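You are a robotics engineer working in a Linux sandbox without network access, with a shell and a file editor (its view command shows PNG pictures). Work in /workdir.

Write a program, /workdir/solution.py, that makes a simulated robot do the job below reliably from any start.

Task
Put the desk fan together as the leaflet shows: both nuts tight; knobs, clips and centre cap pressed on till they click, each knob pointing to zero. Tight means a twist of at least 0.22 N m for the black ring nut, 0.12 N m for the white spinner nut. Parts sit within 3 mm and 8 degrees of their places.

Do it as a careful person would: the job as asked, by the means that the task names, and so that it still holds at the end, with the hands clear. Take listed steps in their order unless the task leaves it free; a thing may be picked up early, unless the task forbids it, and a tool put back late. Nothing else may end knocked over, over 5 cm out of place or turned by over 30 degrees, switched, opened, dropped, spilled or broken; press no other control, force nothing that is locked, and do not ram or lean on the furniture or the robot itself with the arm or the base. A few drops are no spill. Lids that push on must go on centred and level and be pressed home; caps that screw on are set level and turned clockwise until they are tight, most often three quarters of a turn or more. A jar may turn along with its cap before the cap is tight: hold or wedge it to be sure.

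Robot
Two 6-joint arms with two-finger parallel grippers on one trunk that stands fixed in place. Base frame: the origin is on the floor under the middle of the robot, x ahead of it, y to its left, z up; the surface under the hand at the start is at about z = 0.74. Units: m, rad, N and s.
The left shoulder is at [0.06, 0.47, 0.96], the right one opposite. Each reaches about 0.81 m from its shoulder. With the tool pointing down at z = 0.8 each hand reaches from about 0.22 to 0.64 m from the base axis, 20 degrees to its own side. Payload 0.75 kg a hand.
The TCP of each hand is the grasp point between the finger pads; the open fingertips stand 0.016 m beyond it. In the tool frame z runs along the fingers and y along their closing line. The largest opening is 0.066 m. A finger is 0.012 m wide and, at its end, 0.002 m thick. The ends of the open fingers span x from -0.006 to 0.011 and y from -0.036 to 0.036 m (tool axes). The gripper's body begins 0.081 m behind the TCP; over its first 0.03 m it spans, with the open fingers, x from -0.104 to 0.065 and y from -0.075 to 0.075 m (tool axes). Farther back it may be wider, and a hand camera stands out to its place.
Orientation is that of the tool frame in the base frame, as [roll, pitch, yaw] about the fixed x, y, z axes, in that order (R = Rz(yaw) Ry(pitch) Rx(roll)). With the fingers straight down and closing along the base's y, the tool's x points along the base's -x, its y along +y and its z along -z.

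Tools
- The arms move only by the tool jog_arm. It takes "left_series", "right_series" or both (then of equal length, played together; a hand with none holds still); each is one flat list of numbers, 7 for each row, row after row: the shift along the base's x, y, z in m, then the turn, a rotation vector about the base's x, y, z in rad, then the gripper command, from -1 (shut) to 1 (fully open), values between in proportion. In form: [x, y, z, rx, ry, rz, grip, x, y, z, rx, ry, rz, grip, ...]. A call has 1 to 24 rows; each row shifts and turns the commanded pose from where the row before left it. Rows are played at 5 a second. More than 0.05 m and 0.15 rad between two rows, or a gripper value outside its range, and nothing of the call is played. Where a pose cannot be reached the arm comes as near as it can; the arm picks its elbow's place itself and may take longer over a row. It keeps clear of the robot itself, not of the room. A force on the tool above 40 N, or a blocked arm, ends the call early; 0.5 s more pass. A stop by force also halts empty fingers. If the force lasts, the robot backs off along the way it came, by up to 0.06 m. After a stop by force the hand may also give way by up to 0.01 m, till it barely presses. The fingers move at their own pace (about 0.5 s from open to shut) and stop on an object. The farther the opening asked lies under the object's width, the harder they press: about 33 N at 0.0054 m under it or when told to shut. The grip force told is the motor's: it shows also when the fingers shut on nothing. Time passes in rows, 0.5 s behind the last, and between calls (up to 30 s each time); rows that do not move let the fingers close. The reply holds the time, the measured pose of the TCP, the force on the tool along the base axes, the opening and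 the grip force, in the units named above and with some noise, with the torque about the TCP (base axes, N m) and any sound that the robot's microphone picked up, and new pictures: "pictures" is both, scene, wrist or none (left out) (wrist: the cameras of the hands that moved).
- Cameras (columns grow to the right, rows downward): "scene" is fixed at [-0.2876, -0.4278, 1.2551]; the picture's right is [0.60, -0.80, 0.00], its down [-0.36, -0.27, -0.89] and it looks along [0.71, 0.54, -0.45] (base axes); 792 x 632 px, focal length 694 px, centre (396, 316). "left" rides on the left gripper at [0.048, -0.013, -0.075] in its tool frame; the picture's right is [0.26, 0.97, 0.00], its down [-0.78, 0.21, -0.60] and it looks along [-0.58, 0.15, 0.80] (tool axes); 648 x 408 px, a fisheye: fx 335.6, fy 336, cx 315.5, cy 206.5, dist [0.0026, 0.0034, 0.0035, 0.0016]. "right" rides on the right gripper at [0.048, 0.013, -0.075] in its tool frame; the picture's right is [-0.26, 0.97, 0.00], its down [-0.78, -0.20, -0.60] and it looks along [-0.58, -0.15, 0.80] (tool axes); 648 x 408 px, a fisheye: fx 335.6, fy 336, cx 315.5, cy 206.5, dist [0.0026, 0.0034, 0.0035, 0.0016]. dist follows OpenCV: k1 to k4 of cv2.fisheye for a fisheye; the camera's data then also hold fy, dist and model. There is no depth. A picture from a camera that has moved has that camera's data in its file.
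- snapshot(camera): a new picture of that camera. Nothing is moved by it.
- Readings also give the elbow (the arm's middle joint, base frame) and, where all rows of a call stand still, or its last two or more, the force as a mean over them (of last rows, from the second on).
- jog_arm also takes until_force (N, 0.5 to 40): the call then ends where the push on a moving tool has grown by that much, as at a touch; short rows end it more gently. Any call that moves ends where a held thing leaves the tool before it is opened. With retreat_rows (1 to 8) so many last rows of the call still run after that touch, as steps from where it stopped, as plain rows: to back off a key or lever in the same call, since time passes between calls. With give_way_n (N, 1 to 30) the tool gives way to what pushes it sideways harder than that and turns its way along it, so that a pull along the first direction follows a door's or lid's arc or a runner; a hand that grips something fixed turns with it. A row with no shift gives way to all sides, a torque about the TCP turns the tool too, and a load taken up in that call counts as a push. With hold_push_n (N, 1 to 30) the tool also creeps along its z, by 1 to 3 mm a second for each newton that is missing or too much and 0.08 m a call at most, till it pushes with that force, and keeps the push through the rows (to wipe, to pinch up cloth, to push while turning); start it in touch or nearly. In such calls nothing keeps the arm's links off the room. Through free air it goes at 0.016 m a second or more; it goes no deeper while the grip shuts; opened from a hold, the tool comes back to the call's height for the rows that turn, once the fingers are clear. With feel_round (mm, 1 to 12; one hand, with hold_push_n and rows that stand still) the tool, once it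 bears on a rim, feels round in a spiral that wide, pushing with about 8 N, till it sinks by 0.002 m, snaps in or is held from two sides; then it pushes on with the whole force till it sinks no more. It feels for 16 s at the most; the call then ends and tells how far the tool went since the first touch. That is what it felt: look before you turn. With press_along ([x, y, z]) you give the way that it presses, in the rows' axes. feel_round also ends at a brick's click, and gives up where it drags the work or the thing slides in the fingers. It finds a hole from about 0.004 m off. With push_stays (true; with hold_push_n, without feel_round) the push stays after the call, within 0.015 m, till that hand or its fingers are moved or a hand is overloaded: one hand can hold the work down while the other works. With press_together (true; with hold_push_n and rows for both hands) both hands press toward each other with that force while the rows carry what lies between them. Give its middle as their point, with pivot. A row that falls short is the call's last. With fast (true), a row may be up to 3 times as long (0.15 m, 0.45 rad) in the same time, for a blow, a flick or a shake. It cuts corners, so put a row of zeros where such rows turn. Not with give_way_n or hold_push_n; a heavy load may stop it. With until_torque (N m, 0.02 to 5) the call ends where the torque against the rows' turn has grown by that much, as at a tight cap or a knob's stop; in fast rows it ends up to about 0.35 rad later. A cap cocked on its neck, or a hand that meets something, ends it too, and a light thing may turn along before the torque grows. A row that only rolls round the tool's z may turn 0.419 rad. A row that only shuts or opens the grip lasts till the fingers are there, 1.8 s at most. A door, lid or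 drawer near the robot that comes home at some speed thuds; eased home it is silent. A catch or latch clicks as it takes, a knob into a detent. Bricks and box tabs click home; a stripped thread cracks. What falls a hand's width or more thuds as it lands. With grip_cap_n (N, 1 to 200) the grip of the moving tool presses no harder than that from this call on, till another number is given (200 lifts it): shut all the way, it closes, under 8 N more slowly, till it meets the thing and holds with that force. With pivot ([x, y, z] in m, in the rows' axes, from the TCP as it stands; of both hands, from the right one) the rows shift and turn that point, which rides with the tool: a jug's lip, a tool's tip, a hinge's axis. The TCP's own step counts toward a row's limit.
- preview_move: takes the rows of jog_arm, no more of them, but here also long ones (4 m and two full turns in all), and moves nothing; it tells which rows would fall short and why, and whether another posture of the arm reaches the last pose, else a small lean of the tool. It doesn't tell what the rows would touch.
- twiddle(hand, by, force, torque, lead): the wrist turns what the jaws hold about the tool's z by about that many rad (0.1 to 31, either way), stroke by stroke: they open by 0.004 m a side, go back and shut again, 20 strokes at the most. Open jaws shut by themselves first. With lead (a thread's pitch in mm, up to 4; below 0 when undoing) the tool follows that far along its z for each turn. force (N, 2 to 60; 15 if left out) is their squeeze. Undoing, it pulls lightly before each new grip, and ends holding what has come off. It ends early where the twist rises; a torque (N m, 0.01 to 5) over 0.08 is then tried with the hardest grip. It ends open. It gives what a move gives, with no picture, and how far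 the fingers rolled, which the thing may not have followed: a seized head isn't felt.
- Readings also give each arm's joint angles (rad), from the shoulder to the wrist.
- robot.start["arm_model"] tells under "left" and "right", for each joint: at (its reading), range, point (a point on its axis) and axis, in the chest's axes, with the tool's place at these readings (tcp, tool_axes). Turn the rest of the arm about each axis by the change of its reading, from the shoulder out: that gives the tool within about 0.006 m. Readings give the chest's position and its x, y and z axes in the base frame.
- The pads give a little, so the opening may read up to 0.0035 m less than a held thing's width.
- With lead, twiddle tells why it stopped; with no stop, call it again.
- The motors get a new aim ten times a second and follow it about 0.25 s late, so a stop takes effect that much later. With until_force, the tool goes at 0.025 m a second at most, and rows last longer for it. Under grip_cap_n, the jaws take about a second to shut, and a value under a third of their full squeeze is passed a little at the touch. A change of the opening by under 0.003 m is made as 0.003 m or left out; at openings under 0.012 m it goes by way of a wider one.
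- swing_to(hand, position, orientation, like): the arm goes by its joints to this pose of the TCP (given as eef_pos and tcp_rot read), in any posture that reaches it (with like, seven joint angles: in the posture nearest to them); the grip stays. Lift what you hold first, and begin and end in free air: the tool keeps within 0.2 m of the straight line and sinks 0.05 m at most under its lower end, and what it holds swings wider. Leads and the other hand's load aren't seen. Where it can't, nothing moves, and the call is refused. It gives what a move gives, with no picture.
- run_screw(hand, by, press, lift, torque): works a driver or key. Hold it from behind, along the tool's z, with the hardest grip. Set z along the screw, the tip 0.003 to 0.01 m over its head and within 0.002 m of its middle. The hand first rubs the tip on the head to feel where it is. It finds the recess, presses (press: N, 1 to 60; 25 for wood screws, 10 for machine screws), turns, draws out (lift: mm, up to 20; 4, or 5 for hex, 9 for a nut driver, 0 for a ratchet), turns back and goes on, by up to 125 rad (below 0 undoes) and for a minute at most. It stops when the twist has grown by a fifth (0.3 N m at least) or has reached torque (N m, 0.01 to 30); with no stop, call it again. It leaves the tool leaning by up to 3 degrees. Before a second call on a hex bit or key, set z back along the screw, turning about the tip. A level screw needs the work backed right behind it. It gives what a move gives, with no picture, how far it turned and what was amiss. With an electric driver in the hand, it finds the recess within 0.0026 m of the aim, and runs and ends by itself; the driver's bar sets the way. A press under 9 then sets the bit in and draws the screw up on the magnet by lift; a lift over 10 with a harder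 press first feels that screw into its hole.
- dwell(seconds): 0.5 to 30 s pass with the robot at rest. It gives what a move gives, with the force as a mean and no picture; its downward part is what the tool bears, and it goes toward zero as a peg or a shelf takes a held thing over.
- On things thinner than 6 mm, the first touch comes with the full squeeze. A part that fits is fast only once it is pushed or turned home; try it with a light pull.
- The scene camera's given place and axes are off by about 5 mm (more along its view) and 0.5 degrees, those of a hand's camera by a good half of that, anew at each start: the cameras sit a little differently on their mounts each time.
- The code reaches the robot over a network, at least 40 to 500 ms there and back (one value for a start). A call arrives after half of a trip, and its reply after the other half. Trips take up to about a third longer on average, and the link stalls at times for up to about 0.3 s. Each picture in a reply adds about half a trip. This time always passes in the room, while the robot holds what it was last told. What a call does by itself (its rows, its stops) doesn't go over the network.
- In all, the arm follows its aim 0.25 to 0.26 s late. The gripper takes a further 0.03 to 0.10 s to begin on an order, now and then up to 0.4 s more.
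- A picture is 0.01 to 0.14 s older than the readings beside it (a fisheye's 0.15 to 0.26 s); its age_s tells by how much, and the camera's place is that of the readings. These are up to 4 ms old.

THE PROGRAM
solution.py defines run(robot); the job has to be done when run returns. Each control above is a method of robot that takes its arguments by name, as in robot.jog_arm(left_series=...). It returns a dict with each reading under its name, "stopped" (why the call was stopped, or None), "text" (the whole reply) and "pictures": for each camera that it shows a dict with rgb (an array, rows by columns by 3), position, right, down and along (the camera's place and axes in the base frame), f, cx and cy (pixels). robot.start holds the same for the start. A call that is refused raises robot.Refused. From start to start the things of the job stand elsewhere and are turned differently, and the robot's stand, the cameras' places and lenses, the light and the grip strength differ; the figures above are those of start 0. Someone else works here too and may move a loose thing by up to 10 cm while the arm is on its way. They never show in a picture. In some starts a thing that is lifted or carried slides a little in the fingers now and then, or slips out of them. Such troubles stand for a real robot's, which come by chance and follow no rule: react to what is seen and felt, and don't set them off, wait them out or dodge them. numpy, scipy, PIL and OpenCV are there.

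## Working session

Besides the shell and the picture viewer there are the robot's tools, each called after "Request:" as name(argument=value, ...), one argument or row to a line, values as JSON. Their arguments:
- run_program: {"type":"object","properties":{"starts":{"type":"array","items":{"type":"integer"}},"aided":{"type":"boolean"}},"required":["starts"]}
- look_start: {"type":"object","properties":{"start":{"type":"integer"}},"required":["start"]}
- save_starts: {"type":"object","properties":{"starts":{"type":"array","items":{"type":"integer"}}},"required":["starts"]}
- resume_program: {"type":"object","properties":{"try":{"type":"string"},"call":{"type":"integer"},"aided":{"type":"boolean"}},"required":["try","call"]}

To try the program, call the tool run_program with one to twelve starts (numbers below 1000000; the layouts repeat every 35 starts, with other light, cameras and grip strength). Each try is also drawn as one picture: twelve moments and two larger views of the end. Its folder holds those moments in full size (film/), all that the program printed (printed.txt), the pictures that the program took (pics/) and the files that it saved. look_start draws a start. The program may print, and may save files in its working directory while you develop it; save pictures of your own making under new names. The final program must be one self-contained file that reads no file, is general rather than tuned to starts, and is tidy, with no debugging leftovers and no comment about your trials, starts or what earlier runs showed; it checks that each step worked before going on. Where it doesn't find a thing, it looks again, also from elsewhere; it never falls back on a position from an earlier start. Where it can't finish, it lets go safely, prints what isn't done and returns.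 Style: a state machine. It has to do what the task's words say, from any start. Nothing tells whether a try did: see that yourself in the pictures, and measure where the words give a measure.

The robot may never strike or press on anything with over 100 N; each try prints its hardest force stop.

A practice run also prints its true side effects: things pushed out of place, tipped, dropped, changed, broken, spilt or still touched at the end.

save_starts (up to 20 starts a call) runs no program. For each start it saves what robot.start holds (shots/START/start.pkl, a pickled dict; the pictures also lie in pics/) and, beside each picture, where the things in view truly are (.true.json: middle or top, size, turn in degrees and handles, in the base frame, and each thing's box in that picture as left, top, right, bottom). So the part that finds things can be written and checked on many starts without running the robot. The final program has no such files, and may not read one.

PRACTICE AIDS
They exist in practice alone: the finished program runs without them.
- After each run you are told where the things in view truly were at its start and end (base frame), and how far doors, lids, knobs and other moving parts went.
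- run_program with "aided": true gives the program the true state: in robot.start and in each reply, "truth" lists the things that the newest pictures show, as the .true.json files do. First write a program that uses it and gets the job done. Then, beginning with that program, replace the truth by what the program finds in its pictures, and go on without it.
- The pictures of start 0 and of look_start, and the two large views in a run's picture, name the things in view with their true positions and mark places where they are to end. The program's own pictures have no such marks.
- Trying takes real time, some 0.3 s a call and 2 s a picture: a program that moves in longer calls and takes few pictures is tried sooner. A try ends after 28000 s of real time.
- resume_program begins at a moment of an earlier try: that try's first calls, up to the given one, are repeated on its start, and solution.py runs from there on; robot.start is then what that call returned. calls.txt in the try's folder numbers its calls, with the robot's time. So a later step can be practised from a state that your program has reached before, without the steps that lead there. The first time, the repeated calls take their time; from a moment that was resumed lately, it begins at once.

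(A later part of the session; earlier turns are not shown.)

```bash
cd /workdir && cat src/h_room.py
```

```text
from g_finding import *  # BUILD-DROP

# ----------------------------------------------------------------------------------------------
# The fan as it grows, and the choice of grasps and ways that keep clear of everything.
# ----------------------------------------------------------------------------------------------

ORDER = (SPEED_KNOB, TIMER_KNOB, WHITE_GUARD, RING_NUT, SPACER, PROPELLER, SPINNER_NUT, TEAL_GUARD,
         CLIP, CLIP, CLIP, CLIP, CAP)


class Seat:
    """Where a part goes.  Heights of its underside above the stand's, in millimetres: at the top of
    what it must pass, at the mouth of its fit, where it rests unforced, and where it ends."""

    def __init__(self, top, mouth, rest, end, places=((0, 0),)):
        self.top, self.mouth, self.rest, self.end = np.array([top, mouth, rest, end]) * MM
        self.places = [placed(x, y, end) for x, y in places]


SEATS = {
    SPEED_KNOB: Seat(30.5, 30.5, 22.5, 21.5, [(-KNOB_X, KNOB_Y)]),
    TIMER_KNOB: Seat(30.5, 30.5, 22.5, 21.5, [(KNOB_X, KNOB_Y)]),
    WHITE_GUARD: Seat(144, 93.1, 87.8, 87.8),
    RING_NUT: Seat(144, 106.4, 98.7, 93.5),
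    SPACER: Seat(144, 144, 105.5, 105.5),
    PROPELLER: Seat(144, 144, 114, 114),
    SPINNER_NUT: Seat(144, 144, 141.5, 134.5),
    TEAL_GUARD: Seat(149, 136.8, 124.3, 124.3),
    CLIP: Seat(136.8, 136.8, 130.5, 129, [TAB_RADIUS * along(angle * DEG)[:2] for angle in TAB_ANGLES]),
    CAP: Seat(167.8, 167.8, 159.5, 157.5),
}
BLADE_DISC = Solid(62, (4, 16), shows="")
PINS = Body(WHITE_GUARD.body.solids[3::2])
NECK_AND_SHAFT = Body(STAND.body.solids[4:6])


class Fan:
    """The stand and the parts on it, whose poses are given in the stand's frame."""

    def __init__(self, where, parts=()):
        self.pose, self.parts = where, list(parts)

    @property
    def due(self):
        return ORDER[len(self.parts)]

    def has(self, kind):
        return any(part.kind is kind for part in self.parts)

    def free_seats(self, kind):
        return [seat for seat in SEATS[kind].places
                if all(norm(seat[:3, 3] - part.pose[:3, 3]) > 3 * MM for part in self.parts if part.kind is kind)]

    def at_turn_of(self, kind):
        """The fan as it will be when this kind of part is put on."""
        fan = Fan(self.pose, self.parts)
        for earlier in ORDER[len(self.parts):ORDER.index(kind)]:
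            fan.parts.append(Thing(earlier, fan.free_seats(earlier)[0]))
        return fan

    @property
    def body(self):
        """What shows of it from above."""
        shown = {part.kind: part.kind.body for part in self.parts}
        shown[PROPELLER] = Body([PROPELLER.body.solids[0], BLADE_DISC])
        body, hidden = STAND.body, ()
        if self.has(WHITE_GUARD):
            body, hidden = NECK_AND_SHAFT, KNOBS
        if self.has(TEAL_GUARD):
            body, hidden, shown[WHITE_GUARD] = Body([]), (*KNOBS, *NUTS, SPACER, PROPELLER), PINS
        return sum((shown[part.kind].moved(part.pose) for part in self.parts if part.kind not in hidden), body)

    @property
    def pieces(self):
        """The stand and the large parts on it, in the base frame."""
        return [Thing(STAND, self.pose)] + [Thing(part.kind, self.pose @ part.pose) for part in self.parts if not part.kind.small]

    @property
    def skin(self):
        skins = [apply(part.pose, BLADE_DISC.skin(8 * MM)) if part.kind is PROPELLER else part.skin for part in self.parts]
        return apply(self.pose, np.concatenate([STAND.skin, *skins]))

    def goals(self, kind):
        """The poses in which the part may be put on."""
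        step = kind.period if kind in KNOBS + GUARDS else 10
        return np.array([self.pose @ seat @ round_about(yaw) for seat in self.free_seats(kind) for yaw in range(0, 360, step)])


def corners(*spans):
    return np.stack(np.meshgrid(*spans), -1).reshape(-1, 3) * MM


FINGERS = [Hull(finger_points(hull, 1, 0) * MM) for hull in FINGER_HULLS]
HAND_CORNERS = corners((-104, 65), (-75, 75), (-81, -135))
HAND_POINTS = np.r_[corners(np.linspace(-104, 65, 9), np.linspace(-75, 75, 7), (-81, -108, -135)),
                    corners((-25, 0, 25), np.linspace(-45, 45, 5), (0, -30, -55))]
HAND = [Hull(HAND_CORNERS), Hull(corners((-50, 50), (-50, 50), (-135, -250)))]
FIRST_TWIST, LAST_TWIST = -2.6, 2.5
LEANS = np.array([0, 10, 20, 30, 40, 48, -10, -20, -30]) * DEG
VANTAGES = ((0, -1.5, 0), (0, -0.9, 0.1), (0, -0.5, 0.45), (0, 0, 0.2), (0.06, 0, 0.55), (0, 0.5, 0.45), (0, 0.9, 0.1), (0, 1.5, 0))
FOOT = STAND.body.solids[0].skin(6 * MM)


def clearance(tool, gap, points):
    """The room that the hand has among these points and over the board, beyond what its big parts need."""
    local = apply(inverse(tool), points)
    beside = np.c_[local[:, 0], np.abs(local[:, 1]) - gap / 2, local[:, 2]]
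    return min(FINGERS[0].distance(beside), FINGERS[1].distance(beside) - 2 * MM,
               *(hull.distance(local) - 5 * MM for hull in HAND), apply(tool, HAND_CORNERS)[:, 2].min() - BOARD_Z - 10 * MM)


def crowding(room, least):
    """The cost of having so little room."""
    return math.inf if room < least else max(0.0, 1 - (room - least) / (5 * MM)) ** 2


def strain(arm, tools):
    """The cost of the arm's postures for these poses of the tool."""
    joints = arm.joints_for(tools)
    slack = arm.slack(joints)
    cost = 2 * np.maximum(0.3 - slack, 0) + 0.1 * joints[..., 3] ** 2 + 0.01 * joints[..., 5] ** 2
    return np.where(slack > 0.02, cost, np.inf)


def as_held(kind, held):
    """A part's pose in the tool's frame once the pads have centred it and set it square."""
    if kind is WHITE_GUARD:
        return held
    axis = held[:3, 2]
    rotation = turn_between(axis, unit(axis * [1, 0, 1])) @ held[:3, :3]
    return pose(apply(held, UP * kind.hold_z) * [1, 0, 1] - rotation[:, 2] * kind.hold_z, rotation)


def tip_heights(tools, gaps, board):
    """How high the lowest corner of the fingertips stands over the ground at these openings."""
    tips = corners((TIP_X - 4.8, TIP_X + 4.8), np.outer([-1, 1], gaps).ravel() / 2 / MM, TIP_Z)
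    ends = tips @ np.swapaxes(tools[..., :3, :3], -1, -2) + tools[..., None, :3, 3]
    return (ends[..., 2] - board.ground(ends)).min(-1), ends[..., 2].min(-1)


def grasps(thing, board, leans):
    """Poses of the tool that pinch the part with the closing line level, and their costs."""
    kind, axis, tipped = thing.kind, thing.pose[:3, 2], tilt_of(thing.pose) > 50 * DEG
    if kind is WHITE_GUARD:
        rims = [thing.pose @ round_about(side + aside) for side in range(0, 360, 90) for aside in (-15, 0, 15)]
        spots = [(apply(rim, (74.2 * MM, 0, kind.hold_z)), heading(rim[:3, 1] * sense), 0.4 * (number % 3 != 1))
                 for number, rim in enumerate(rims) for sense in (1, -1)]
    else:
        centre = thing.middle if tipped else apply(thing.pose, UP * kind.hold_z)
        spots = [(centre, (0 if thing.upright else heading(axis)) + yaw * DEG, 0.0) for yaw in range(0, 360, 10)]
    pad = pose((0 if kind in NUTS else -TIP_X * MM, 0, kind.hold_z - kind.tips_z - TIP_Z * MM))
    centres, yaws, costs = (np.repeat(column, len(leans), 0) for column in zip(*spots))
    leans = np.tile(leans, len(spots))
    tools = np.tile(np.eye(4), (len(leans), 1, 1))
    tools[:, :3, :3], tools[:, :3, 3] = hand_turn(yaws, leans), centres
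    tools = tools @ pad
    heights, lowest = tip_heights(tools, [kind.width, kind.opening + 4 * MM], board)
    lifts = np.maximum(1.5 * MM - heights, 0)
    tools[:, 2, 3] += lifts
    skews = np.abs(tools[:, :3, 1] @ axis)
    usable = (skews < (0.1 if tipped else 0.35)) & (lowest + lifts < thing.skin[:, 2].max() - 2.5 * MM)
    return tools[usable], (costs + np.maximum(0.8 * leans, -1.3 * leans) + 2 * skews + lifts / (8 * MM))[usable]


def looking_at(arm, point, distance, yaw, lean):
    """The pose of the tool at which the hand's camera has the point in clear view."""
    rotation = hand_turn(yaw, lean)
    return pose(point - rotation @ (unit((-0.35, 0.14 * arm.side, 0.92)) * distance + arm.mount[:3, 3]), rotation)


class Plan:
    """Which arm takes a part with which pose of the tool, and where part and tool end: down on the
    board, or on the fan.  In that case the seat is the goal in the stand's frame."""

    def __init__(self, thing, arm, grasp, goal, end, cost):
        self.thing, self.arm, self.grasp, self.goal, self.end = thing, arm, grasp, goal, end
        self.cost, self.onward, self.seat = cost, math.inf, None

    @property
    def mounts(self):
        return self.seat is not None


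def trouble(things):
    """The cost of moving these parts aside."""
    return sum(1 if thing.kind.small else 4 for thing in things)


def cheapest(plans):
    return min(filter(None, plans), key=lambda plan: plan.cost, default=None)


class Room:
    """What is known of the table: the board, the fan and the loose parts."""

    def __init__(self, arms, board, fan, things):
        self.arms, self.board, self.fan, self.things = arms, board, fan, things
        self.near = None
        front = max([BOARD_HALF[0] + 0.035] + [board.local(thing.middle)[0] + 0.03 for thing in things])
        across, up = np.meshgrid(np.arange(-0.36, 0.37, 0.012), np.arange(0.0, 0.27, 0.012))
        self.leaflet = apply(board.pose, np.stack([front + 0.5 * up, across, up + TABLE_Z - BOARD_Z], -1).reshape(-1, 3))

    def obstacles(self, without=None, near=None):
        skins = [thing.skin for thing in self.things if thing is not without]
        if without is None or without.kind is not STAND:
            skins.append(self.fan.skin)
        points = np.concatenate([self.leaflet, *skins])
        return points if near is None else points[norm(points[:, :2] - near[:2], axis=1) < 0.28]

    def blockers(self, thing):
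        """The large things that may hide some of this one."""
        return [(other.kind.body, other.pose) for other in self.things + self.fan.pieces
                if not other.kind.small and other.kind is not thing.kind and norm(other.middle - thing.middle) < 0.2]

    def without(self, *things):
        room = copy.copy(self)
        room.things = [thing for thing in self.things if thing not in things]
        return room

    def at_turn_of(self, kind, stand):
        """The room as it will be when such a part is put on, with the stand at that pose."""
        room = self.without(*(thing for thing in self.things if ORDER.index(thing.kind) < ORDER.index(kind)))
        room.fan, room.near = self.fan.at_turn_of(kind), None
        room.fan.pose = stand
        return room

    def pick_cost(self, thing, tool, around):
        kind, own = thing.kind, thing.skin
        cost = crowding(min(clearance(raised(tool, h), kind.opening, around) for h in (0, kind.hover)), 2.5 * MM)
        if kind is PROPELLER:
            blades = own[norm(kind.skin[:, :2], axis=1) > 16 * MM]
            return cost + 0.5 * crowding(min(clearance(tool, gap, blades) for gap in (kind.width, kind.opening)), 0.5 * MM)
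        return cost + (math.inf if clearance(tool, kind.opening, own) < 0.5 * MM else 0)

    def reach_costs(self, arm, thing, tools):
        """The costs of the arm's postures at these grasps, and of departing from the plan in hand."""
        costs = strain(arm, tools) + strain(arm, raised(tools, thing.kind.hover))
        if self.near:
            costs += [0.4 * (arm is not self.near.arm or norm(difference(tool, self.near.grasp)) > 0.1) for tool in tools]
        return costs

    def picks(self, thing):
        """The poses of the tool with which an arm could take the part."""
        tools, around = grasps(thing, self.board, LEANS)[0], self.obstacles(thing, thing.middle)
        reached = np.min([self.reach_costs(arm, thing, tools) for arm in self.arms], 0) < math.inf
        return (tool for tool in tools[reached] if self.pick_cost(thing, tool, around) < math.inf)

    def can_pick(self, thing):
        return next(self.picks(thing), None) is not None

    def goal_costs(self, arm, kind, ends, goals, mounts):
        """The costs of these poses of the tool at the goals, as far as posture and sight go."""
        seat = SEATS[kind]
        rise = seat.top - seat.end + 12 * MM if mounts else 30 * MM
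        costs = strain(arm, ends) + strain(arm, raised(ends, rise))
        if not mounts:
            sunk = np.maximum(-tip_heights(ends, [kind.release], self.board)[0], 0)
            costs += np.where(sunk < 3 * MM, sunk / (3 * MM), np.inf)
        elif kind in NUTS:
            costs += np.abs(arm.joints_for(ends)[..., 5] - FIRST_TWIST)
        elif kind in (*KNOBS, CLIP):
            inward = self.fan.pose[:2, 3] - goals[:, :2, 3]
            facing = -(ends[..., :2, 0] * inward).sum(-1) / norm(inward, axis=-1) / norm(ends[..., :2, 0], axis=-1)
            costs += np.where(facing > (-1 if kind is CLIP else -0.3), 0.3 * (1 - facing), np.inf)
        return costs, rise

    def best_plan(self, thing, goals, mounts, holder=None):
        """The cheapest way to take the part to one of the goals.  The holder is an arm that has it already."""
        kind, best = thing.kind, None
        around, there = self.obstacles(thing, thing.middle), self.obstacles(thing, goals[0, :3, 3])
        leans = LEANS[:1] if mounts and kind in NUTS else LEANS
        tools, own_costs = (holder.tool[None], np.zeros(1)) if holder else grasps(thing, self.board, leans)
        if not len(tools):
            return None
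        helds = [inverse(tool) @ thing.pose for tool in tools]
        ends = goals[None] @ np.array([inverse(held if holder else as_held(kind, held)) for held in helds])[:, None]
        picks, places = {}, {}
        for arm in [holder] if holder else self.arms:
            at_goals, rise = self.goal_costs(arm, kind, ends, goals, mounts)
            costs = (own_costs + (0 if holder else self.reach_costs(arm, thing, tools)))[:, None] + at_goals
            for i, j in zip(*np.unravel_index(np.argsort(costs, axis=None), costs.shape)):
                if costs[i, j] >= (best.cost if best else math.inf):
                    break
                if i not in picks:
                    picks[i] = 0 if holder else self.pick_cost(thing, tools[i], around)
                if picks[i] < math.inf:
                    key = np.round(ends[i, j] * 1000).astype(int).tobytes()
                    if key not in places:
                        room = min(clearance(raised(ends[i, j], h), kind.release, there) for h in (0, rise / 2, rise))
                        places[key] = crowding(room, (-1 if holder else 1) * MM if mounts else 4 * MM)
                    cost = costs[i, j] + picks[i] + places[key]
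                    if cost < (best.cost if best else math.inf):
                        best = Plan(thing, arm, tools[i], goals[j], ends[i, j], cost)
        return best

    def mounting(self, thing, holder=None, seat=None):
        """A plan that takes the part straight onto the fan, to this seat or to any that is free.
        A nut has to sit on the wrist's axis."""
        if holder and thing.kind in NUTS:
            held = inverse(holder.tool) @ thing.pose
            fit = norm(held[:2, 3]) < 3 * MM and angle_between(held[:3, 2], -UP) < 7 * DEG
        else:
            fit = holder or tilt_of(thing.pose) < (5 if thing.kind in NUTS else 15) * DEG
        goals = self.fan.goals(thing.kind) if seat is None else (self.fan.pose @ seat)[None]
        plan = self.best_plan(thing, goals, True, holder) if fit else None
        if plan:
            plan.seat = inverse(self.fan.pose) @ plan.goal
        return plan

    def free_spots(self, thing, way, spare):
        """Places on or just before the board with room for the part and the hand, the handiest first.
        They lie off the stand's way and the spare points."""
        radius = thing.kind.radius
        spots = MAP[::12, ::12].reshape(-1, 2)
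        before = thing.kind.small & (np.abs(self.board.local(spots)[:, 0] + BOARD_HALF[0] + radius + 24 * MM) < 12 * MM)
        spots = spots[before | (self.board.inset(spots) > min(radius, 30 * MM) + 18 * MM)]
        spots = spots[norm(spots - way[-1][:2, 3], axis=1) > 0.125 + radius]
        taken = np.concatenate([self.obstacles(thing)[::3], *(apply(where, FOOT[::3]) for where in way), *spare])[:, :2]
        room = np.array([norm(taken - spot, axis=1).min() for spot in spots]) - radius
        reach = np.min([norm(spots - arm.shoulder[:2], axis=1) for arm in self.arms], 0)
        costs = norm(spots - thing.middle[:2], axis=1) + np.abs(reach - 0.45) + 5 * np.maximum(0.07 - room, 0)
        return [spots[k] for k in np.argsort(costs + (self.board.inset(spots) < 0)) if room[k] > 20 * MM]

    def ferrying(self, thing, spare=(), holder=None):
        """A plan that sets the part down where it can be taken onto the fan, or else between the arms.
        One that is tipped is turned as far toward upright as the wrist allows, and topples the rest."""
        if not holder and not self.can_pick(thing):
            return None
        kind, tilt = thing.kind, tilt_of(thing.pose)
        way = [self.fan.pose] + [where for leg in self.stand_legs() for where in leg]
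        later = self.at_turn_of(kind, way[-1]).without(thing)
        nearest = min((arm.shoulder - thing.middle for arm in self.arms), key=norm)
        aligned = rot_z(-heading(thing.pose[:3, 2] if tilt < 150 * DEG else nearest)) @ thing.pose[:3, :3]
        spots, yaws = self.free_spots(thing, way, spare), range(0, 360, 30)
        if not spots and not kind.small and not holder:
            return self.making_room(thing, way, spare)

        def plan_to(spot, rotation, yaws):
            goals = np.array([lying(kind, spot, rot_z(yaw * DEG) @ rotation, self.board.ground(spot)) for yaw in yaws])
            return self.best_plan(thing, goals, False, holder)

        for swing in dict.fromkeys(np.clip((tilt, tilt - 25 * DEG, 0), 0, 65 * DEG)):
            rotation, plans = rot_y(-swing) @ aligned, []
            for spot in spots[:120:3] + spots[120::2]:
                plan = plan_to(spot, rotation, yaws)
                if plan is None:
                    continue
                plans.append(plan)
                costs = {yaw: then.cost for yaw in (yaws if kind in KNOBS else [0])
                         if (then := later.mounting(Thing(kind, level_at(*spot, yaw * DEG + yaw_of(rotation)))))}
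                if costs and kind in KNOBS:
                    plan = plan_to(spot, rotation, [yaw for yaw in costs if costs[yaw] < min(costs.values()) + 0.4])
                if costs and plan:
                    plan.onward = min(costs.values())
                    return plan
                if kind in KNOBS and len(plans) > 8:
                    break
            plans = [plan for plan in plans if holder or not thing.upright or norm(plan.goal[:2, 3] - thing.middle[:2]) > 30 * MM]
            if plans:
                return min(plans, key=lambda plan: plan.cost + 10 * max(norm(plan.goal[:3, 3] - arm.shoulder) for arm in self.arms))
        return None

    def making_room(self, thing, way, spare):
        """A plan that takes a small part off a place where this large one could then lie."""
        small = [other for other in self.things if other.kind.small]
        options = [(spot, [other for other in small if norm(other.skin[:, :2] - spot, axis=1).min() < thing.kind.radius + 22 * MM])
                   for spot in self.without(*small).free_spots(thing, way, spare)]
        spot, crowd = min(options, key=lambda option: len(option[1]), default=(None, []))
        return next(filter(None, (self.ferrying(other, (*spare, thing.kind.skin + [*spot, 0])) for other in crowd)), None)

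    def freeing(self, thing):
        """A plan that takes away a neighbour which keeps the hand from this part."""
        if self.can_pick(thing):
            return None
        others = [other for other in self.things if other is not thing and norm(other.middle - thing.middle) < 0.3]
        options = [(tool, [other for other in others if self.pick_cost(thing, tool, other.skin) == math.inf])
                   for tool in self.without(*others).picks(thing)]
        options.sort(key=lambda option: trouble(option[1]))
        for tool, hindering in options[:6]:
            hand = apply(tool, HAND_POINTS)
            spare = hand[hand[:, 2] < BOARD_Z + 55 * MM], thing.skin
            if plan := next(filter(None, (self.ferrying(other, spare) for other in hindering)), None):
                return plan
        return None

    def stand_legs(self):
        """How the stand is slid and then turned to where both arms can work on it, with its knobs
        toward the robot: for each leg, the poses along it."""
        def reach(spot):
            return min(norm(spot - arm.shoulder[:2]) for arm in self.arms)

        if self.fan.has(WHITE_GUARD):
            return []
        here, yaw = self.fan.pose[:2, 3], yaw_of(self.fan.pose)
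        x = 0.355 + np.clip(0.07 - self.board.inset((0.355, 0)), 0, 0.055)
        facing = yaw if abs(wrap(yaw + 90 * DEG)) < 35 * DEG else -90 * DEG
        if abs(here[0] - x) < 0.022 and abs(here[1]) < 0.045 and reach(here) < 0.572:
            routes = [[here]]
        else:
            spots = sorted(((x, y) for y in (0, -0.015, 0.015, -0.035, 0.035)), key=lambda spot: reach(spot) > 0.562)[:3]
            routes = [[*corner, spot] for spot in spots if reach(spot) < 0.568
                      for corner in ([], [(spot[0], here[1])], [(here[0], spot[1])])]
        ways = []
        for route in routes:
            stops = [level_at(*spot, yaw) for spot in (here, *route)] + [level_at(*route[-1], facing)]
            steps = [norm(difference(b, a) / [1, 1, 1, 10, 10, 10]) for a, b in zip(stops, stops[1:])]
            ways.append([straight(a, b, math.ceil(step / 0.022)) for a, b, step in zip(stops, stops[1:], steps) if step > 8 * MM])
        return min(ways, key=lambda legs: trouble(self.in_the_way(legs)) + 0.8 * len(legs))

    def in_the_way(self, legs):
        """The parts that the stand's foot would meet along these legs."""
        def meets(thing, where):
            return (np.abs(apply(inverse(where), thing.skin)[:, :2] / MM - (0, -22)) < (72, 82)).all(1).any()

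        return [thing for thing in self.things if any(meets(thing, where) for leg in legs for where in leg)]

    def shoving(self, leg):
        """A plan that moves the stand along the leg, held by its motor."""
        stand, plans = Thing(STAND, level_at(*self.fan.pose[:2, 3], yaw_of(self.fan.pose))), []
        around = self.obstacles(stand)
        tools, own_costs = grasps(stand, self.board, LEANS[:6])
        paths = np.array([stand.pose, *leg])[None] @ inverse(stand.pose) @ tools[:, None]
        for arm in self.arms:
            jumps = np.abs(np.diff(arm.joints_for(paths), axis=1)).max((1, 2))
            costs = (own_costs + self.reach_costs(arm, stand, tools) + strain(arm, paths).max(1)
                     + strain(arm, raised(paths[:, -1], STAND.hover)) + np.where(jumps < 0.8, 0, np.inf))
            for i in np.argsort(costs)[:min(40, np.isfinite(costs).sum())]:
                cost = costs[i] + self.pick_cost(stand, tools[i], around)
                plans.append(Plan(stand, arm, tools[i], leg, paths[i, -1], cost))
        return cheapest(plan for plan in plans if plan.cost < math.inf)

    def next_plan(self):
        """What to move next: the stand to its place, a part out of the way, or the next part onto the fan."""
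        legs = self.stand_legs()
        for thing in self.in_the_way(legs):
            if plan := self.ferrying(thing) or self.freeing(thing):
                return plan
        if legs:
            return self.shoving(legs[0])
        kind = self.fan.due
        for thing in self.things if kind is WHITE_GUARD else ():
            if not self.at_turn_of(thing.kind, self.fan.pose).can_pick(thing) and (plan := self.ferrying(thing)):
                return plan
        things = [thing for thing in self.things if thing.kind is kind]
        direct = cheapest(map(self.mounting, things))
        if direct and direct.cost < 2.5:
            return direct
        ferry = cheapest(map(self.ferrying, [direct.thing] if direct else things))
        if direct:
            return ferry if ferry and ferry.onward < direct.cost - 1 else direct
        return ferry or next(filter(None, map(self.freeing, things)), None)

    def vantages(self, arm, point, distance):
        """Poses of the tool in free air from which the arm sees the point."""
        points, ahead = self.obstacles(), heading(point - arm.shoulder)
        tools = [looking_at(arm, point, distance + farther, ahead + aside, lean) for farther, aside, lean in VANTAGES]
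        return [tool for tool in tools if arm.slack(arm.joints_for(tool)) > 0 and clearance(tool, FULL_GAP, points) > 14 * MM]

    def route(self, arm, target, load=None, held=None):
        """Joint angles that take the tool to the target at the lowest height that is clear."""
        def aloft(tool, height):
            tool = raised(tool, max(0.0, height - tool[2, 3]))
            for _ in range(60):
                if arm.joints_for(tool)[2] > JOINT_RANGE[0, 2]:
                    break
                tool = pose(3 * MM * unit((arm.shoulder - tool[:3, 3]) * [1, 1, 0])) @ tool
            return tool

        def clear(tool):
            carried = load and (load.kind.hull.distance(apply(inverse(tool @ held), points)) < 15 * MM
                                or apply(tool @ held, load.kind.skin)[:, 2].min() < BOARD_Z + 15 * MM)
            return not carried and tool[2, 3] > BOARD_Z + 35 * MM and clearance(tool, max(arm.opening, arm.gap), points) > 12 * MM

        here, points = arm.tool, self.obstacles(load)
        for height in (0.0, 0.83, 0.87, 0.91, 0.95, 0.98, 1.01):
            first, last = aloft(here, height), aloft(target, height)
            start, end = arm.joints_for(first), arm.joints_for(last)
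            count = 2 + int(norm(first[:3, 3] - last[:3, 3]) / 0.015 + np.abs(end - start).max() / 0.15)
            if all(map(clear, arm.tool_at(np.linspace(start, end, count)))):
                break
        return arm.line(here, first) + [start, end, end] + arm.line(last, target)
```

```bash
cd /workdir && cat src/a_geometry.py src/e_parts.py src/g_finding.py
```

```text
import copy
import math

import cv2
import numpy as np
from scipy.optimize import least_squares
from scipy.spatial import ConvexHull
from scipy.spatial.transform import Rotation

cv2.setNumThreads(1)

# ----------------------------------------------------------------------------------------------
# Rigid motions.  A pose is a 4 x 4 matrix; lengths are in metres, angles in radians.
# ----------------------------------------------------------------------------------------------

MM = 1e-3
DEG = math.pi / 180
UP = np.array([0.0, 0.0, 1.0])
norm = np.linalg.norm


def unit(v):
    return np.asarray(v, float) / max(norm(v), 1e-12)


def wrap(angle, period=2 * math.pi):
    return (angle + period / 2) % period - period / 2


def heading(v):
    return math.atan2(v[1], v[0])


def along(angle):
    return np.array([math.cos(angle), math.sin(angle), 0.0])


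def turn(rotvec):
    return cv2.Rodrigues(np.array(rotvec, float))[0]


def turn_of(rotation):
    return Rotation.from_matrix(rotation).as_rotvec()


def rot_y(angle):
    c, s = math.cos(angle), math.sin(angle)
    return np.array([[c, 0, s], [0, 1, 0], [-s, 0, c]])


def rot_z(angle):
    c, s = math.cos(angle), math.sin(angle)
    return np.array([[c, -s, 0], [s, c, 0], [0, 0, 1]])


def turn_between(a, b):
    """The shortest turn that takes direction a to direction b."""
    axis = np.cross(a, b)
    return turn(unit(axis) * math.atan2(norm(axis), np.dot(a, b)))


def angle_between(a, b):
    return math.atan2(norm(np.cross(a, b)), np.dot(a, b))


def pose(position=(0, 0, 0), rotation=None):
    result = np.eye(4)
    result[:3, 3] = position
    if rotation is not None:
        result[:3, :3] = rotation
    return result


def inverse(p):
    return pose(-p[:3, :3].T @ p[:3, 3], p[:3, :3].T)


def apply(p, points):
    return np.asarray(points, float) @ p[:3, :3].T + p[:3, 3]


def nudged(p, step):
    """The pose shifted by step[:3] and turned about its own origin by step[3:]."""
    return pose(p[:3, 3] + step[:3], turn(step[3:]) @ p[:3, :3])


def difference(p, q):
    """The step that nudges q to p."""
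    return np.r_[p[:3, 3] - q[:3, 3], turn_of(p[:3, :3] @ q[:3, :3].T)]


def raised(p, height):
    return pose(height * UP) @ p


def tilt_of(p):
    return math.acos(np.clip(p[2, 2], -1, 1))


def yaw_of(p):
    return math.atan2(p[1, 0] - p[0, 1], p[0, 0] + p[1, 1])
from d_fingers import *  # BUILD-DROP

# ----------------------------------------------------------------------------------------------
# The parts of the fan.  Each has its origin in the middle of its underside and z along its axis;
# the stand's origin is under the motor's axis, with the knobs toward -y.
# ----------------------------------------------------------------------------------------------

TAB_RADIUS = 84.3
TAB_ANGLES = (45, 135, 225, 315)
KNOB_X, KNOB_Y = 32.0, -66.0


def stand_body():
    solids = [Solid((62.1, 72.1, 22.5), (0, 20.8), shows="tc", at=placed(0, -22), pitch=4),
              Solid((62, 72, 22.4), (1, 18), ANY, "b", placed(0, -22), pitch=8),
              Solid(26.9, (45.9, 87.8)),
              Solid((12.6, 12.6, 0.3), (87.8, 93.1), ANY, "tc"),
              Solid(9.9, (93.1, 106.4), ANY, "tc"),
              Solid(2.8, (106.4, 144), ANY, "ts")]
    for side in (-1, 1):
        solids += [Solid(2.85, (22, 30.5), ANY, "s", placed(side * KNOB_X, KNOB_Y), pitch=1.5),
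                   Solid((3.2, 9.9, 0.5), (22, 71.3), ANY, "tcs", placed(side * 31.3, 0), pitch=4),
                   Solid(7.55, (34.6, 39.1), TEAL, "tbs", placed(0, 0, 62.5, rot_y(side * 90 * DEG)))]
        for vent in (rot_z(angle * DEG) for angle in range(0, 360, 20)):
            solids.append(Wire(vent @ (27, side * 1.2, 54), vent @ (27, side * 1.2, 72), vent @ (0, side, 0), DARK, 4))
    return Body(solids)


def white_guard_body():
    solids = [Solid(76.6, (26, 36.3), shows="tcbsh", hole=71.9, pitch=4),
              Solid(27.2, (0, 5.2), shows="tch", hole=(13.2, 13.2, 0.2))]
    for tab in map(round_about, TAB_ANGLES):
        solids += [Solid((9.4, 7, 2), (32, 36.5), shows="t", at=tab @ placed(82.3)),
                   Solid(2.4, (36.5, 48.9), ANY, "ts", tab @ placed(TAB_RADIUS))]
    return Body(solids)


def teal_guard_body():
    solids = [Solid(76.5, (0, 6), TEAL, "bs", hole=72.5, pitch=4),
              Solid(21.7, (30, 33.2), TEAL, "t"),
              Solid(9.8, (33.2, 43.5), ANY, "tc")]
    for tab in map(round_about, TAB_ANGLES):
        solids += [Solid((9.4, 6.9, 2), (0, 4.7), TEAL, "tb", tab @ placed(82.3)),
                   Solid(3.8, (0, 4.7), ANY, "hc", tab @ placed(TAB_RADIUS), hole=2.8, solid=False)]
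    return Body(solids)


def propeller_body():
    blade = np.array([(16.1, -13.6, 3.5), (25.9, -25.4, 2.8), (35.8, -33.4, 2.8), (44.2, -33.5, 3.8),
                      (52.9, -28.6, 5.2), (62.0, -11.5, 8.3), (62.8, 6.1, 10.9), (56.7, 22.2, 13.5),
                      (49.1, 30.4, 14.9), (41.0, 32.5, 16.0), (30.9, 28.3, 16.6), (17.2, 13.9, 15.8)])
    solids = [Solid(15.1, (0, 20), ANY, "tch", hole=3.0, pitch=1.5)]
    for angle in (0, 120, 240):
        corners = blade @ rot_z(angle * DEG).T
        solids += [Wire(a, b, np.cross(b - a, UP), WARM, 4) for a, b in zip(corners, corners[1:])]
    return Body(solids)


def knob_body(look):
    return Body([Solid(13.1, (0, 13.7), look, "tbs", pitch=1.5),
                 Solid((1.2, 5.1, 0.1), (15.9, 16), LIGHT, "t", placed(0, 5.9), pitch=0.8, solid=False)])


def lid_body(radius, height, *marks):
    return Body([Solid(radius, (0, height), ANY, "t", pitch=1.5),
                 Solid(radius, (0, height - 1), ANY, "bs", pitch=1.5), *marks])


def hoops(*rings):
    """Thin rings, as (radius, height) pairs, that stand in for a guard's wires."""
    return [Solid(radius, (z - 1, z), hole=radius - 1) for radius, z in rings]


class Kind:
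    """A sort of part.  Sizes are given in millimetres.
    tint: the mixes of log colours in which it stands out from what lies round it
    period: the turn in degrees after which it looks the same, 0 if it is round
    hold: the width between the pads, the height of their middle, and of the fingertips"""

    def __init__(self, name, body, radius, height, tint, hold, period=0, bulk=()):
        self.name, self.body, self.tint, self.period = name, body, np.atleast_2d(np.asarray(tint, np.float32)), period
        self.radius, self.height = radius * MM, height * MM
        self.small = radius < 30
        self.width, self.hold_z, self.tips_z = np.array(hold) * MM
        solids = [solid for solid in body.solids if solid.solid] + list(bulk)
        self.skin = np.concatenate([solid.skin(5 * MM) for solid in solids]
                                   + [solid.rows[0] for solid in body.solids if isinstance(solid, Wire)])
        self.hull = Hull(self.skin)
        self.opening = min(self.width + 14 * MM, FULL_GAP)
        self.release = min(self.width + 10 * MM, FULL_GAP)
        self.hover = max(35 * MM, self.height - self.tips_z + 15 * MM)


BLACK, WHITE, BRIGHT = (-0.4, -0.4, -0.4), (0, 0.6, 2.4), 3 * np.eye(3, dtype=np.float32)
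STAND = Kind("stand", stand_body(), 104, 144, BRIGHT, (53.8, 82, 73), 360)
SPEED_KNOB = Kind("speed knob", knob_body(DARK), 13.1, 16, BLACK, (26.2, 10, 5), 360)
TIMER_KNOB = Kind("timer knob", knob_body(WARM), 13.1, 16, (1, -1, 0), (26.2, 10, 5), 360)
WHITE_GUARD = Kind("white guard", white_guard_body(), 92, 49, BRIGHT, (4.2, 33, 29.8), 90,
                   hoops((50, 5), (62, 10), (71, 20)))
RING_NUT = Kind("ring nut", Body([Solid(20.1, (0, 9.8), DARK, "tbsh", hole=11.1, pitch=1.5)]),
                20.1, 10, BLACK, (39.5, 5.5, 2))
SPACER = Kind("spacer", Body([Solid(8.05, (0, 8.3), WARM, "tcbsh", hole=3.0, pitch=1)]),
              8.05, 8.3, (-0.3, 1.5, -1.2), (16.1, 5, 2.2))
PROPELLER = Kind("propeller", propeller_body(), 63, 20, [(1, -1, 0), (0.5, 0, -0.5)], (30.2, 17, 13.8), 120)
SPINNER_NUT = Kind("spinner nut", lid_body(12.1, 13.5), 12.1, 14.5, WHITE, (24.2, 8, 4))
TEAL_GUARD = Kind("teal guard", teal_guard_body(), 92, 44, (-2, 1, 1), (19.6, 39, 35.3), 90,
                  hoops((76, 14), (70, 22), (60, 28), (45, 32), (33, 33)))
CLIP = Kind("clip", Body([Solid(6.35, (0, 11.4), DARK, "tbs", pitch=1)]), 6.35, 12.6, BLACK, (12.7, 8.5, 4.5))
CAP = Kind("centre cap", lid_body(19.1, 12.7, Solid(13.95, (13.9, 14), DARK, "t", pitch=2, solid=False),
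                                  Solid(12.15, (13.9, 14), LIGHT, "t", pitch=2, solid=False)),
           19.1, 14, WHITE, (38.2, 8, 4))
KNOBS, NUTS, GUARDS = (SPEED_KNOB, TIMER_KNOB), (RING_NUT, SPINNER_NUT), (WHITE_GUARD, TEAL_GUARD)


class Thing:
    """One part and where it lies."""

    def __init__(self, kind, where):
        self.kind, self.pose = kind, where

    @property
    def middle(self):
        return apply(self.pose, UP * self.kind.height / 2)

    @property
    def upright(self):
        return tilt_of(self.pose) < 7 * DEG

    @property
    def skin(self):
        return apply(self.pose, self.kind.skin)

    def covers(self, place):
        """Whether the place lies within its outline or right at it, seen from above."""
        if self.kind is STAND:
            return bool(np.all(np.abs(apply(inverse(self.pose), [*place[:2], 0])[:2] / MM - (0, -22)) < (62, 72)))
        radius = {PROPELLER: 20 * MM, WHITE_GUARD: 70 * MM, TEAL_GUARD: 76 * MM}.get(self.kind, self.kind.radius + 4 * MM)
        return norm(self.middle[:2] - place[:2]) < radius
from f_arm import *  # BUILD-DROP

# ----------------------------------------------------------------------------------------------
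# Finding things.  Pictures are laid flat onto a map of the table; a part's colour and size tell
# where it may be, and its edges tell how it lies.
# ----------------------------------------------------------------------------------------------

TABLE_Z, BOARD_Z = 0.74, 0.748
BOARD_HALF = np.array([0.175, 0.39])
CELL = 2 * MM
MAP = np.stack(np.meshgrid(np.arange(0.16, 0.76, CELL), np.arange(-0.68, 0.68, CELL), indexing="ij"), -1)


def overhead(view, z):
    """The picture's log colours on the map at this height; not a number where it shows nothing."""
    points = lifted(MAP.reshape(-1, 2), z)
    pixels = view.project(apply(inverse(view.pose), points))
    offsets = view.pose[:3, 3] - points
    seen = view.sees(pixels) & (offsets[:, 2] > (0.5 if view.fisheye else 0.2) * norm(offsets, axis=1))
    logs = np.log(view.colours(pixels.reshape(MAP.shape)) + 12)
    logs[~seen.reshape(MAP.shape[:2])] = np.nan
    return logs


def standing_out(logs, kind):
    """For each cell, in how many directions a small part's tint is stronger inside its outline than outside."""
    tint = cv2.GaussianBlur(logs @ kind.tint[0], (0, 0), 0.6)
    total, known = np.zeros((2, *tint.shape), np.float32)
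    for angle in np.arange(16) * math.pi / 8:
        inner, outer = (np.roll(tint, np.round(along(angle)[:2] * radius / CELL).astype(int), (0, 1))
                        for radius in (0.65 * kind.radius, 1.1 * kind.radius + 6 * MM))
        contrast = np.tanh((inner - outer) / np.float32(0.35))
        shown = np.isfinite(contrast)
        total += np.where(shown, contrast, 0)
        known += shown
    enough = known >= 11
    return enough * cv2.dilate(enough * total / np.maximum(known, 14), np.ones((3, 3), np.uint8)), enough


def tinted(logs, kind, inset):
    """For each cell, how far its colour departs from the board's toward a large part's tint."""
    known = np.isfinite(logs[..., 0])
    sample = logs[known & (inset > 20 * MM)]
    if len(sample) < 1500:
        return np.zeros((2, *known.shape))
    excess = (np.nan_to_num(logs - np.median(sample, 0)) @ kind.tint.T).min(-1)
    if kind is WHITE_GUARD:
        excess = cv2.morphologyEx(np.clip(excess, -0.3, 1), cv2.MORPH_TOPHAT, np.ones((4, 4), np.uint8)) * (excess > 0.2)
    return np.array([np.clip(excess - 0.1, 0, 1) * ((inset > 0) | (kind.tint is not BRIGHT)), known])


def likelihoods(views, kinds, board):
    """For each kind, a map of how well the pictures agree that such a part lies there."""
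    sums = {kind: np.zeros((2, *MAP.shape[:2]), np.float32) for kind in kinds}
    inset, near = board.inset(MAP), board.near(MAP)
    for view in views:
        low, high = overhead(view, BOARD_Z + 7 * MM), overhead(view, BOARD_Z + 22 * MM)
        for kind in sums:
            sums[kind] += standing_out(low, kind) if kind.small else tinted(high, kind, inset) * near
    return {kind: cv2.GaussianBlur(total / (seen + 0.4), (0, 0), 1.5 if kind.small else 0.4 * kind.radius / CELL)
            for kind, (total, seen) in sums.items()}


def peaks(scores, apart, count):
    """The best places of a map with their scores, at least so far apart."""
    scores = scores * (scores == cv2.dilate(scores, np.ones((5, 5), np.uint8)))
    for _ in range(count):
        best = np.unravel_index(np.argmax(scores), scores.shape)
        if scores[best] <= 0:
            return
        yield MAP[best], float(scores[best])
        scores = np.where(norm(MAP - MAP[best], axis=-1) < apart, 0, scores)


class Board:
    """The grey board that the parts lie on or next to."""

    def __init__(self, views):
        slopes = []
        for view in views:
            blue = cv2.GaussianBlur(overhead(view, BOARD_Z) @ np.float32([-1, 0, 1]), (0, 0), 1)
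            slopes.append(np.clip(np.gradient(blue), -0.05, 0.05))
        slopes = (np.nansum(slopes, 0) / (np.isfinite(slopes).sum(0) + 1)).astype(np.float32)
        middle = (np.array(MAP.shape[:2]) - 1) / 2
        half = np.round(BOARD_HALF / CELL).astype(int)
        options = []
        for yaw in np.arange(-10, 10.1, 0.5) * DEG:
            spin = rot_z(yaw)[:2, :2]
            warp = np.c_[spin.T, middle[::-1] - spin.T @ middle[::-1]]
            score = 0
            for axis in (0, 1):
                slope = cv2.warpAffine(slopes[axis], warp, MAP.shape[1::-1], flags=cv2.INTER_LINEAR | cv2.WARP_INVERSE_MAP)
                line = cv2.blur(slope, (2 * half[1], 1) if axis == 0 else (1, 2 * half[0]), borderType=cv2.BORDER_CONSTANT)
                score = score + np.roll(line, half[axis], axis) - np.roll(line, -half[axis], axis)
            best = np.unravel_index(np.argmax(score), score.shape)
            options.append((score[best], yaw, MAP[0, 0] + (middle + spin @ (best - middle)) * CELL))
        _, yaw, centre = max(options, key=lambda option: option[0])
        self.pose = pose([*centre, BOARD_Z], rot_z(yaw))

    def local(self, points):
        return (np.asarray(points)[..., :2] - self.pose[:2, 3]) @ self.pose[:2, :2]

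    def inset(self, points):
        """How far inside the board's edge these points lie."""
        return (BOARD_HALF - np.abs(self.local(points))).min(-1)

    def near(self, points):
        """Which points lie on the board or beside it, short of the leaflet behind."""
        return (self.inset(points) > -0.16) & (np.abs(self.local(points)[..., 0] + 0.015) < BOARD_HALF[0] + 0.055)

    def ground(self, points):
        return np.where(self.inset(points) > -3 * MM, BOARD_Z, TABLE_Z)

    def outward(self, point):
        """The heading of the nearest edge."""
        local = self.local(point)
        axis = np.argmin(BOARD_HALF - np.abs(local))
        return heading(self.pose[:2, axis] * np.sign(local[axis]))


def lying(kind, place, rotation, ground):
    """The pose of a part, turned so, whose middle is over the place and whose foot is at that height."""
    where = pose([*place, 0] - rotation[:, 2] * kind.height / 2, rotation)
    return raised(where, ground - apply(where, kind.skin)[:, 2].min())


def ways_to_lie(kind, place, board):
    """Groups of poses in which such a part may rest at the place, each with how far it may tilt
    from them and how likely it is."""
    spins = [rot_z(yaw * DEG) for yaw in range(0, 1 if kind.small else kind.period, 15)]
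    inset = board.inset(place)
    grounds = [z for z, near in ((BOARD_Z, inset > -10 * MM), (TABLE_Z, inset < 10 * MM - 0.8 * kind.radius)) if near]
    groups = [([lying(kind, place, spin, z) for spin in spins], 0.5 * DEG, 1.0) for z in grounds]
    if -kind.radius - 10 * MM < inset < 10 * MM:
        out = board.outward(place)
        least = math.asin(min((BOARD_Z - TABLE_Z) / (2 * kind.radius), 1))
        tips = [rot_z(out) @ rot_y(tilt) for tilt in least * np.array([1.1, 1.5, 1.9]) if tilt < 50 * DEG]
        groups.append(([lying(kind, place, tip @ spin, TABLE_Z) for tip in tips for spin in spins], 4 * DEG, 0.93))
    if kind.small:
        sides = [rot_z(yaw * DEG) @ rot_y(90 * DEG) for yaw in range(0, 180, 20)]
        groups.append(([lying(kind, place, side, board.ground(place)) for side in sides], 1 * DEG, 0.85))
    return groups


def spun(where, kind, step):
    """The pose turned about its own axis through all that the kind's symmetry leaves open."""
    return [where @ round_about(yaw) for yaw in range(0, kind.period or 1, step)]


def pointed(view, where):
    """A knob's pose, turned so that its y runs along the light mark on its top."""
    turns = spun(where, SPEED_KNOB, 5)
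    mark = np.linspace((0, 3, 16), (0, 9.5, 16), 6) * MM
    pixels = np.array([view.project(apply(inverse(view.pose) @ turned, mark)) for turned in turns])
    light = view.colours(pixels)[..., 1] * view.sees(pixels.reshape(-1, 2)).reshape(pixels.shape[:2])
    return turns[np.argmax(light.mean(1))]


def pin_down(view, kind, guesses, shift, twist, reach=0.0, blockers=()):
    """Like sight, and with a second search for the turn about the axis where small marks alone show it."""
    fit = sight(view, kind.body, guesses, shift, twist, reach, blockers)
    if kind in KNOBS:
        return sight(view, kind.body, [pointed(view, fit.pose)], shift, twist, 0.0, blockers)
    if kind.small or not reach:
        return fit
    again = sight(view, kind.body, spun(fit.pose, kind, kind.period // 18), shift, twist, 5 * MM, blockers)
    return max(fit, again, key=lambda fit: fit.support)


def end_for_end(views, kind, where):
    """The pose, turned over if the end that shows best says so: the blind hole is in the underside."""
    ends = [(sense * unit(apply(inverse(where), view.pose[:3, 3]) - z * UP)[2], sense, z, view)
            for view in views for z, sense in ((kind.height - 0.8 * MM, 1), (0.0, -1))]
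    facing, sense, z, view = max(ends, key=lambda end: end[0])
    if kind not in (*KNOBS, SPINNER_NUT, CLIP, CAP) or facing < 0.35:
        return where
    rings = [lifted(rounded_outline(*[share * kind.radius] * 3, 12)[0], z) for share in (0.12, 0.65)]
    centre, around = (view.colours(view.project(apply(inverse(view.pose) @ where, ring))).mean(1) + 5 for ring in rings)
    hollow = np.median(centre) < 0.76 * np.quantile(around, 0.3)
    return where @ pose(kind.height * UP, DOWN) if hollow == (sense > 0) else where


def examine(views, kind, place, board, reach, blockers=()):
    """How such a part lies near the place, as these pictures show it."""
    options = []
    for guesses, tilt, odds in ways_to_lie(kind, place, board):
        fits = [pin_down(view, kind, guesses, (reach, reach, 1 * MM), (tilt, tilt, 10 * DEG), reach, blockers) for view in views]
        best = max(fits, key=lambda fit: fit.support)
        apart = np.mean([min(norm(Thing(kind, fit.pose).middle - Thing(kind, best.pose).middle), 8 * MM) for fit in fits])
        options.append((np.mean([fit.support for fit in fits]) * odds - apart / (25 * MM), best))
    return max(options, key=lambda option: option[0])[1]


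def best_views(views, kind, place):
    """The pictures that show most of such a part at the place, the nearest and fullest first."""
    points = kind.skin[::7] + [*place, BOARD_Z]
    shares = {view: view.sees(view.project(apply(inverse(view.pose), points))).mean() for view in views}
    return sorted((view for view in views if shares[view] > (0.95 if kind.small else 0.5)),
                  key=lambda view: norm(view.pose[:3, 3] - points.mean(0)) / shares[view])


def find_things(views, kinds, board, known=()):
    """The parts of these kinds that the pictures show besides those that are known.  Larger ones
    are sought first, since a piece of one may look like a smaller one."""
    things, maps = [], likelihoods(views, kinds, board)
    find_things.options = []  # DEBUG
    for kind in sorted(maps, key=lambda kind: -kind.radius):
        others = [*known, *things]
        blockers = [(thing.kind.body, thing.pose) for thing in others if not thing.kind.small]
        options = []
        for place, score in peaks(maps[kind] * board.near(MAP), min(2 * kind.radius, 50 * MM), 20):
            if score < 0.3 * kind.small or sum(support > 0.75 for support, _ in options) >= kinds.count(kind):
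                break
            showing = best_views(views, kind, place)[:3]
            if showing and not any(thing.covers(place) for thing in others):
                fit = examine(showing, kind, place, board, 7 * MM if kind.small else 30 * MM, blockers)
                options.append((fit.support * (0.5 + 0.6 * score if kind.small else 1), Thing(kind, fit.pose)))
                find_things.options.append((options[-1][1], fit.support, score))  # DEBUG
        options.sort(key=lambda option: -option[0])
        things += [thing for support, thing in options[:kinds.count(kind)] if support > 0.55]
    return things


def level_at(x, y, yaw):
    return pose([x, y, BOARD_Z], rot_z(yaw))


def find_landmarks(views, board):
    """The stand and the guards on the board, from cameras that may be some degrees off."""
    marks = []
    find_landmarks.log = []  # DEBUG
    for kind, scores in likelihoods(views, (STAND, *GUARDS), board).items():
        for place, _ in peaks(scores, 70 * MM, 5):
            fits = [pin_down(view, kind, spun(level_at(*place, 0), kind, 15), 20 * MM, (3 * DEG, 3 * DEG, 10 * DEG), 55 * MM)
                    for view in best_views(views, kind, place)[:3]]
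            best = max(fits, key=lambda fit: fit.support, default=Fit(None))
            find_landmarks.log.append((kind.name[:5], [round(f.support, 2) for f in fits]))  # DEBUG
            if best.support > 0.56:
                marks.append(Thing(kind, level_at(*best.pose[:2, 3], yaw_of(best.pose))))
                break
    return marks


class Gauge:
    """Finds each arm's joint offsets from how large parts that stand on the board show in its pictures."""

    def __init__(self, arms):
        self.arms, self.sightings = arms, []
        self.places = np.zeros((0, 3))

    def misses(self, x, sightings):
        errors, places = dict(zip(self.arms, x[:18].reshape(2, 9))), x[18:].reshape(-1, 3)
        rows = [(errors[arm] - USUAL_ERRORS) / np.repeat([0.04, 2 * MM, 4 * MM], [6, 2, 1]) for arm in self.arms]
        rows.append((places - self.places).ravel())
        for arm, joints, number, where, weight in sightings:
            camera = arm.tool_at(joints, errors[arm]) @ arm.mount
            miss = weight @ difference(inverse(camera) @ level_at(*places[number]), where)
            rows.append(miss / (1 + miss @ miss / 40) ** 0.25)
        return np.concatenate(rows)

    def add(self, marks, views, doubt):
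        """Take these pictures of the marks into account.  The marks may lie off by the doubt."""
        first = len(self.places)
        self.places = np.r_[self.places, [[*mark.pose[:2, 3], yaw_of(mark.pose)] for mark in marks]]
        for reach in (doubt, 8 * MM):
            twist, sightings = reach / 0.5, list(self.sightings)
            for number, mark in enumerate(marks, first):
                for view in best_views(views, mark.kind, mark.pose[:2, 3]):
                    guesses = [mark.pose @ pose(rotation=rot_z(yaw)) for yaw in (0, -twist, twist)]
                    fit = sight(view, mark.kind.body, guesses, reach / 2, twist, reach)
                    if fit.support > 0.55 and fit.count > 150:
                        weight = np.linalg.cholesky(np.linalg.inv(fit.covariance + spread_of(0.3 * MM, 0.002))).T
                        sightings.append((view.arm, view.joints, number, fit.where, weight))
            x = np.r_[self.arms[0].errors, self.arms[1].errors, self.places.ravel()]
            x = least_squares(self.misses, x, x_scale=0.01, args=(sightings,), max_nfev=15).x
            self.arms[0].errors, self.arms[1].errors = x[:18].reshape(2, 9)
            self.places = x[18:].reshape(-1, 3)
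            for mark, place in zip(marks, self.places[first:]):
                mark.pose = level_at(*place)
            for view in views:
                view.arm.locate(view)
        self.sightings = sightings

    @property
    def sure(self):
        return all(sum(sighting[0] is arm for sighting in self.sightings) >= 3 for arm in self.arms)
```

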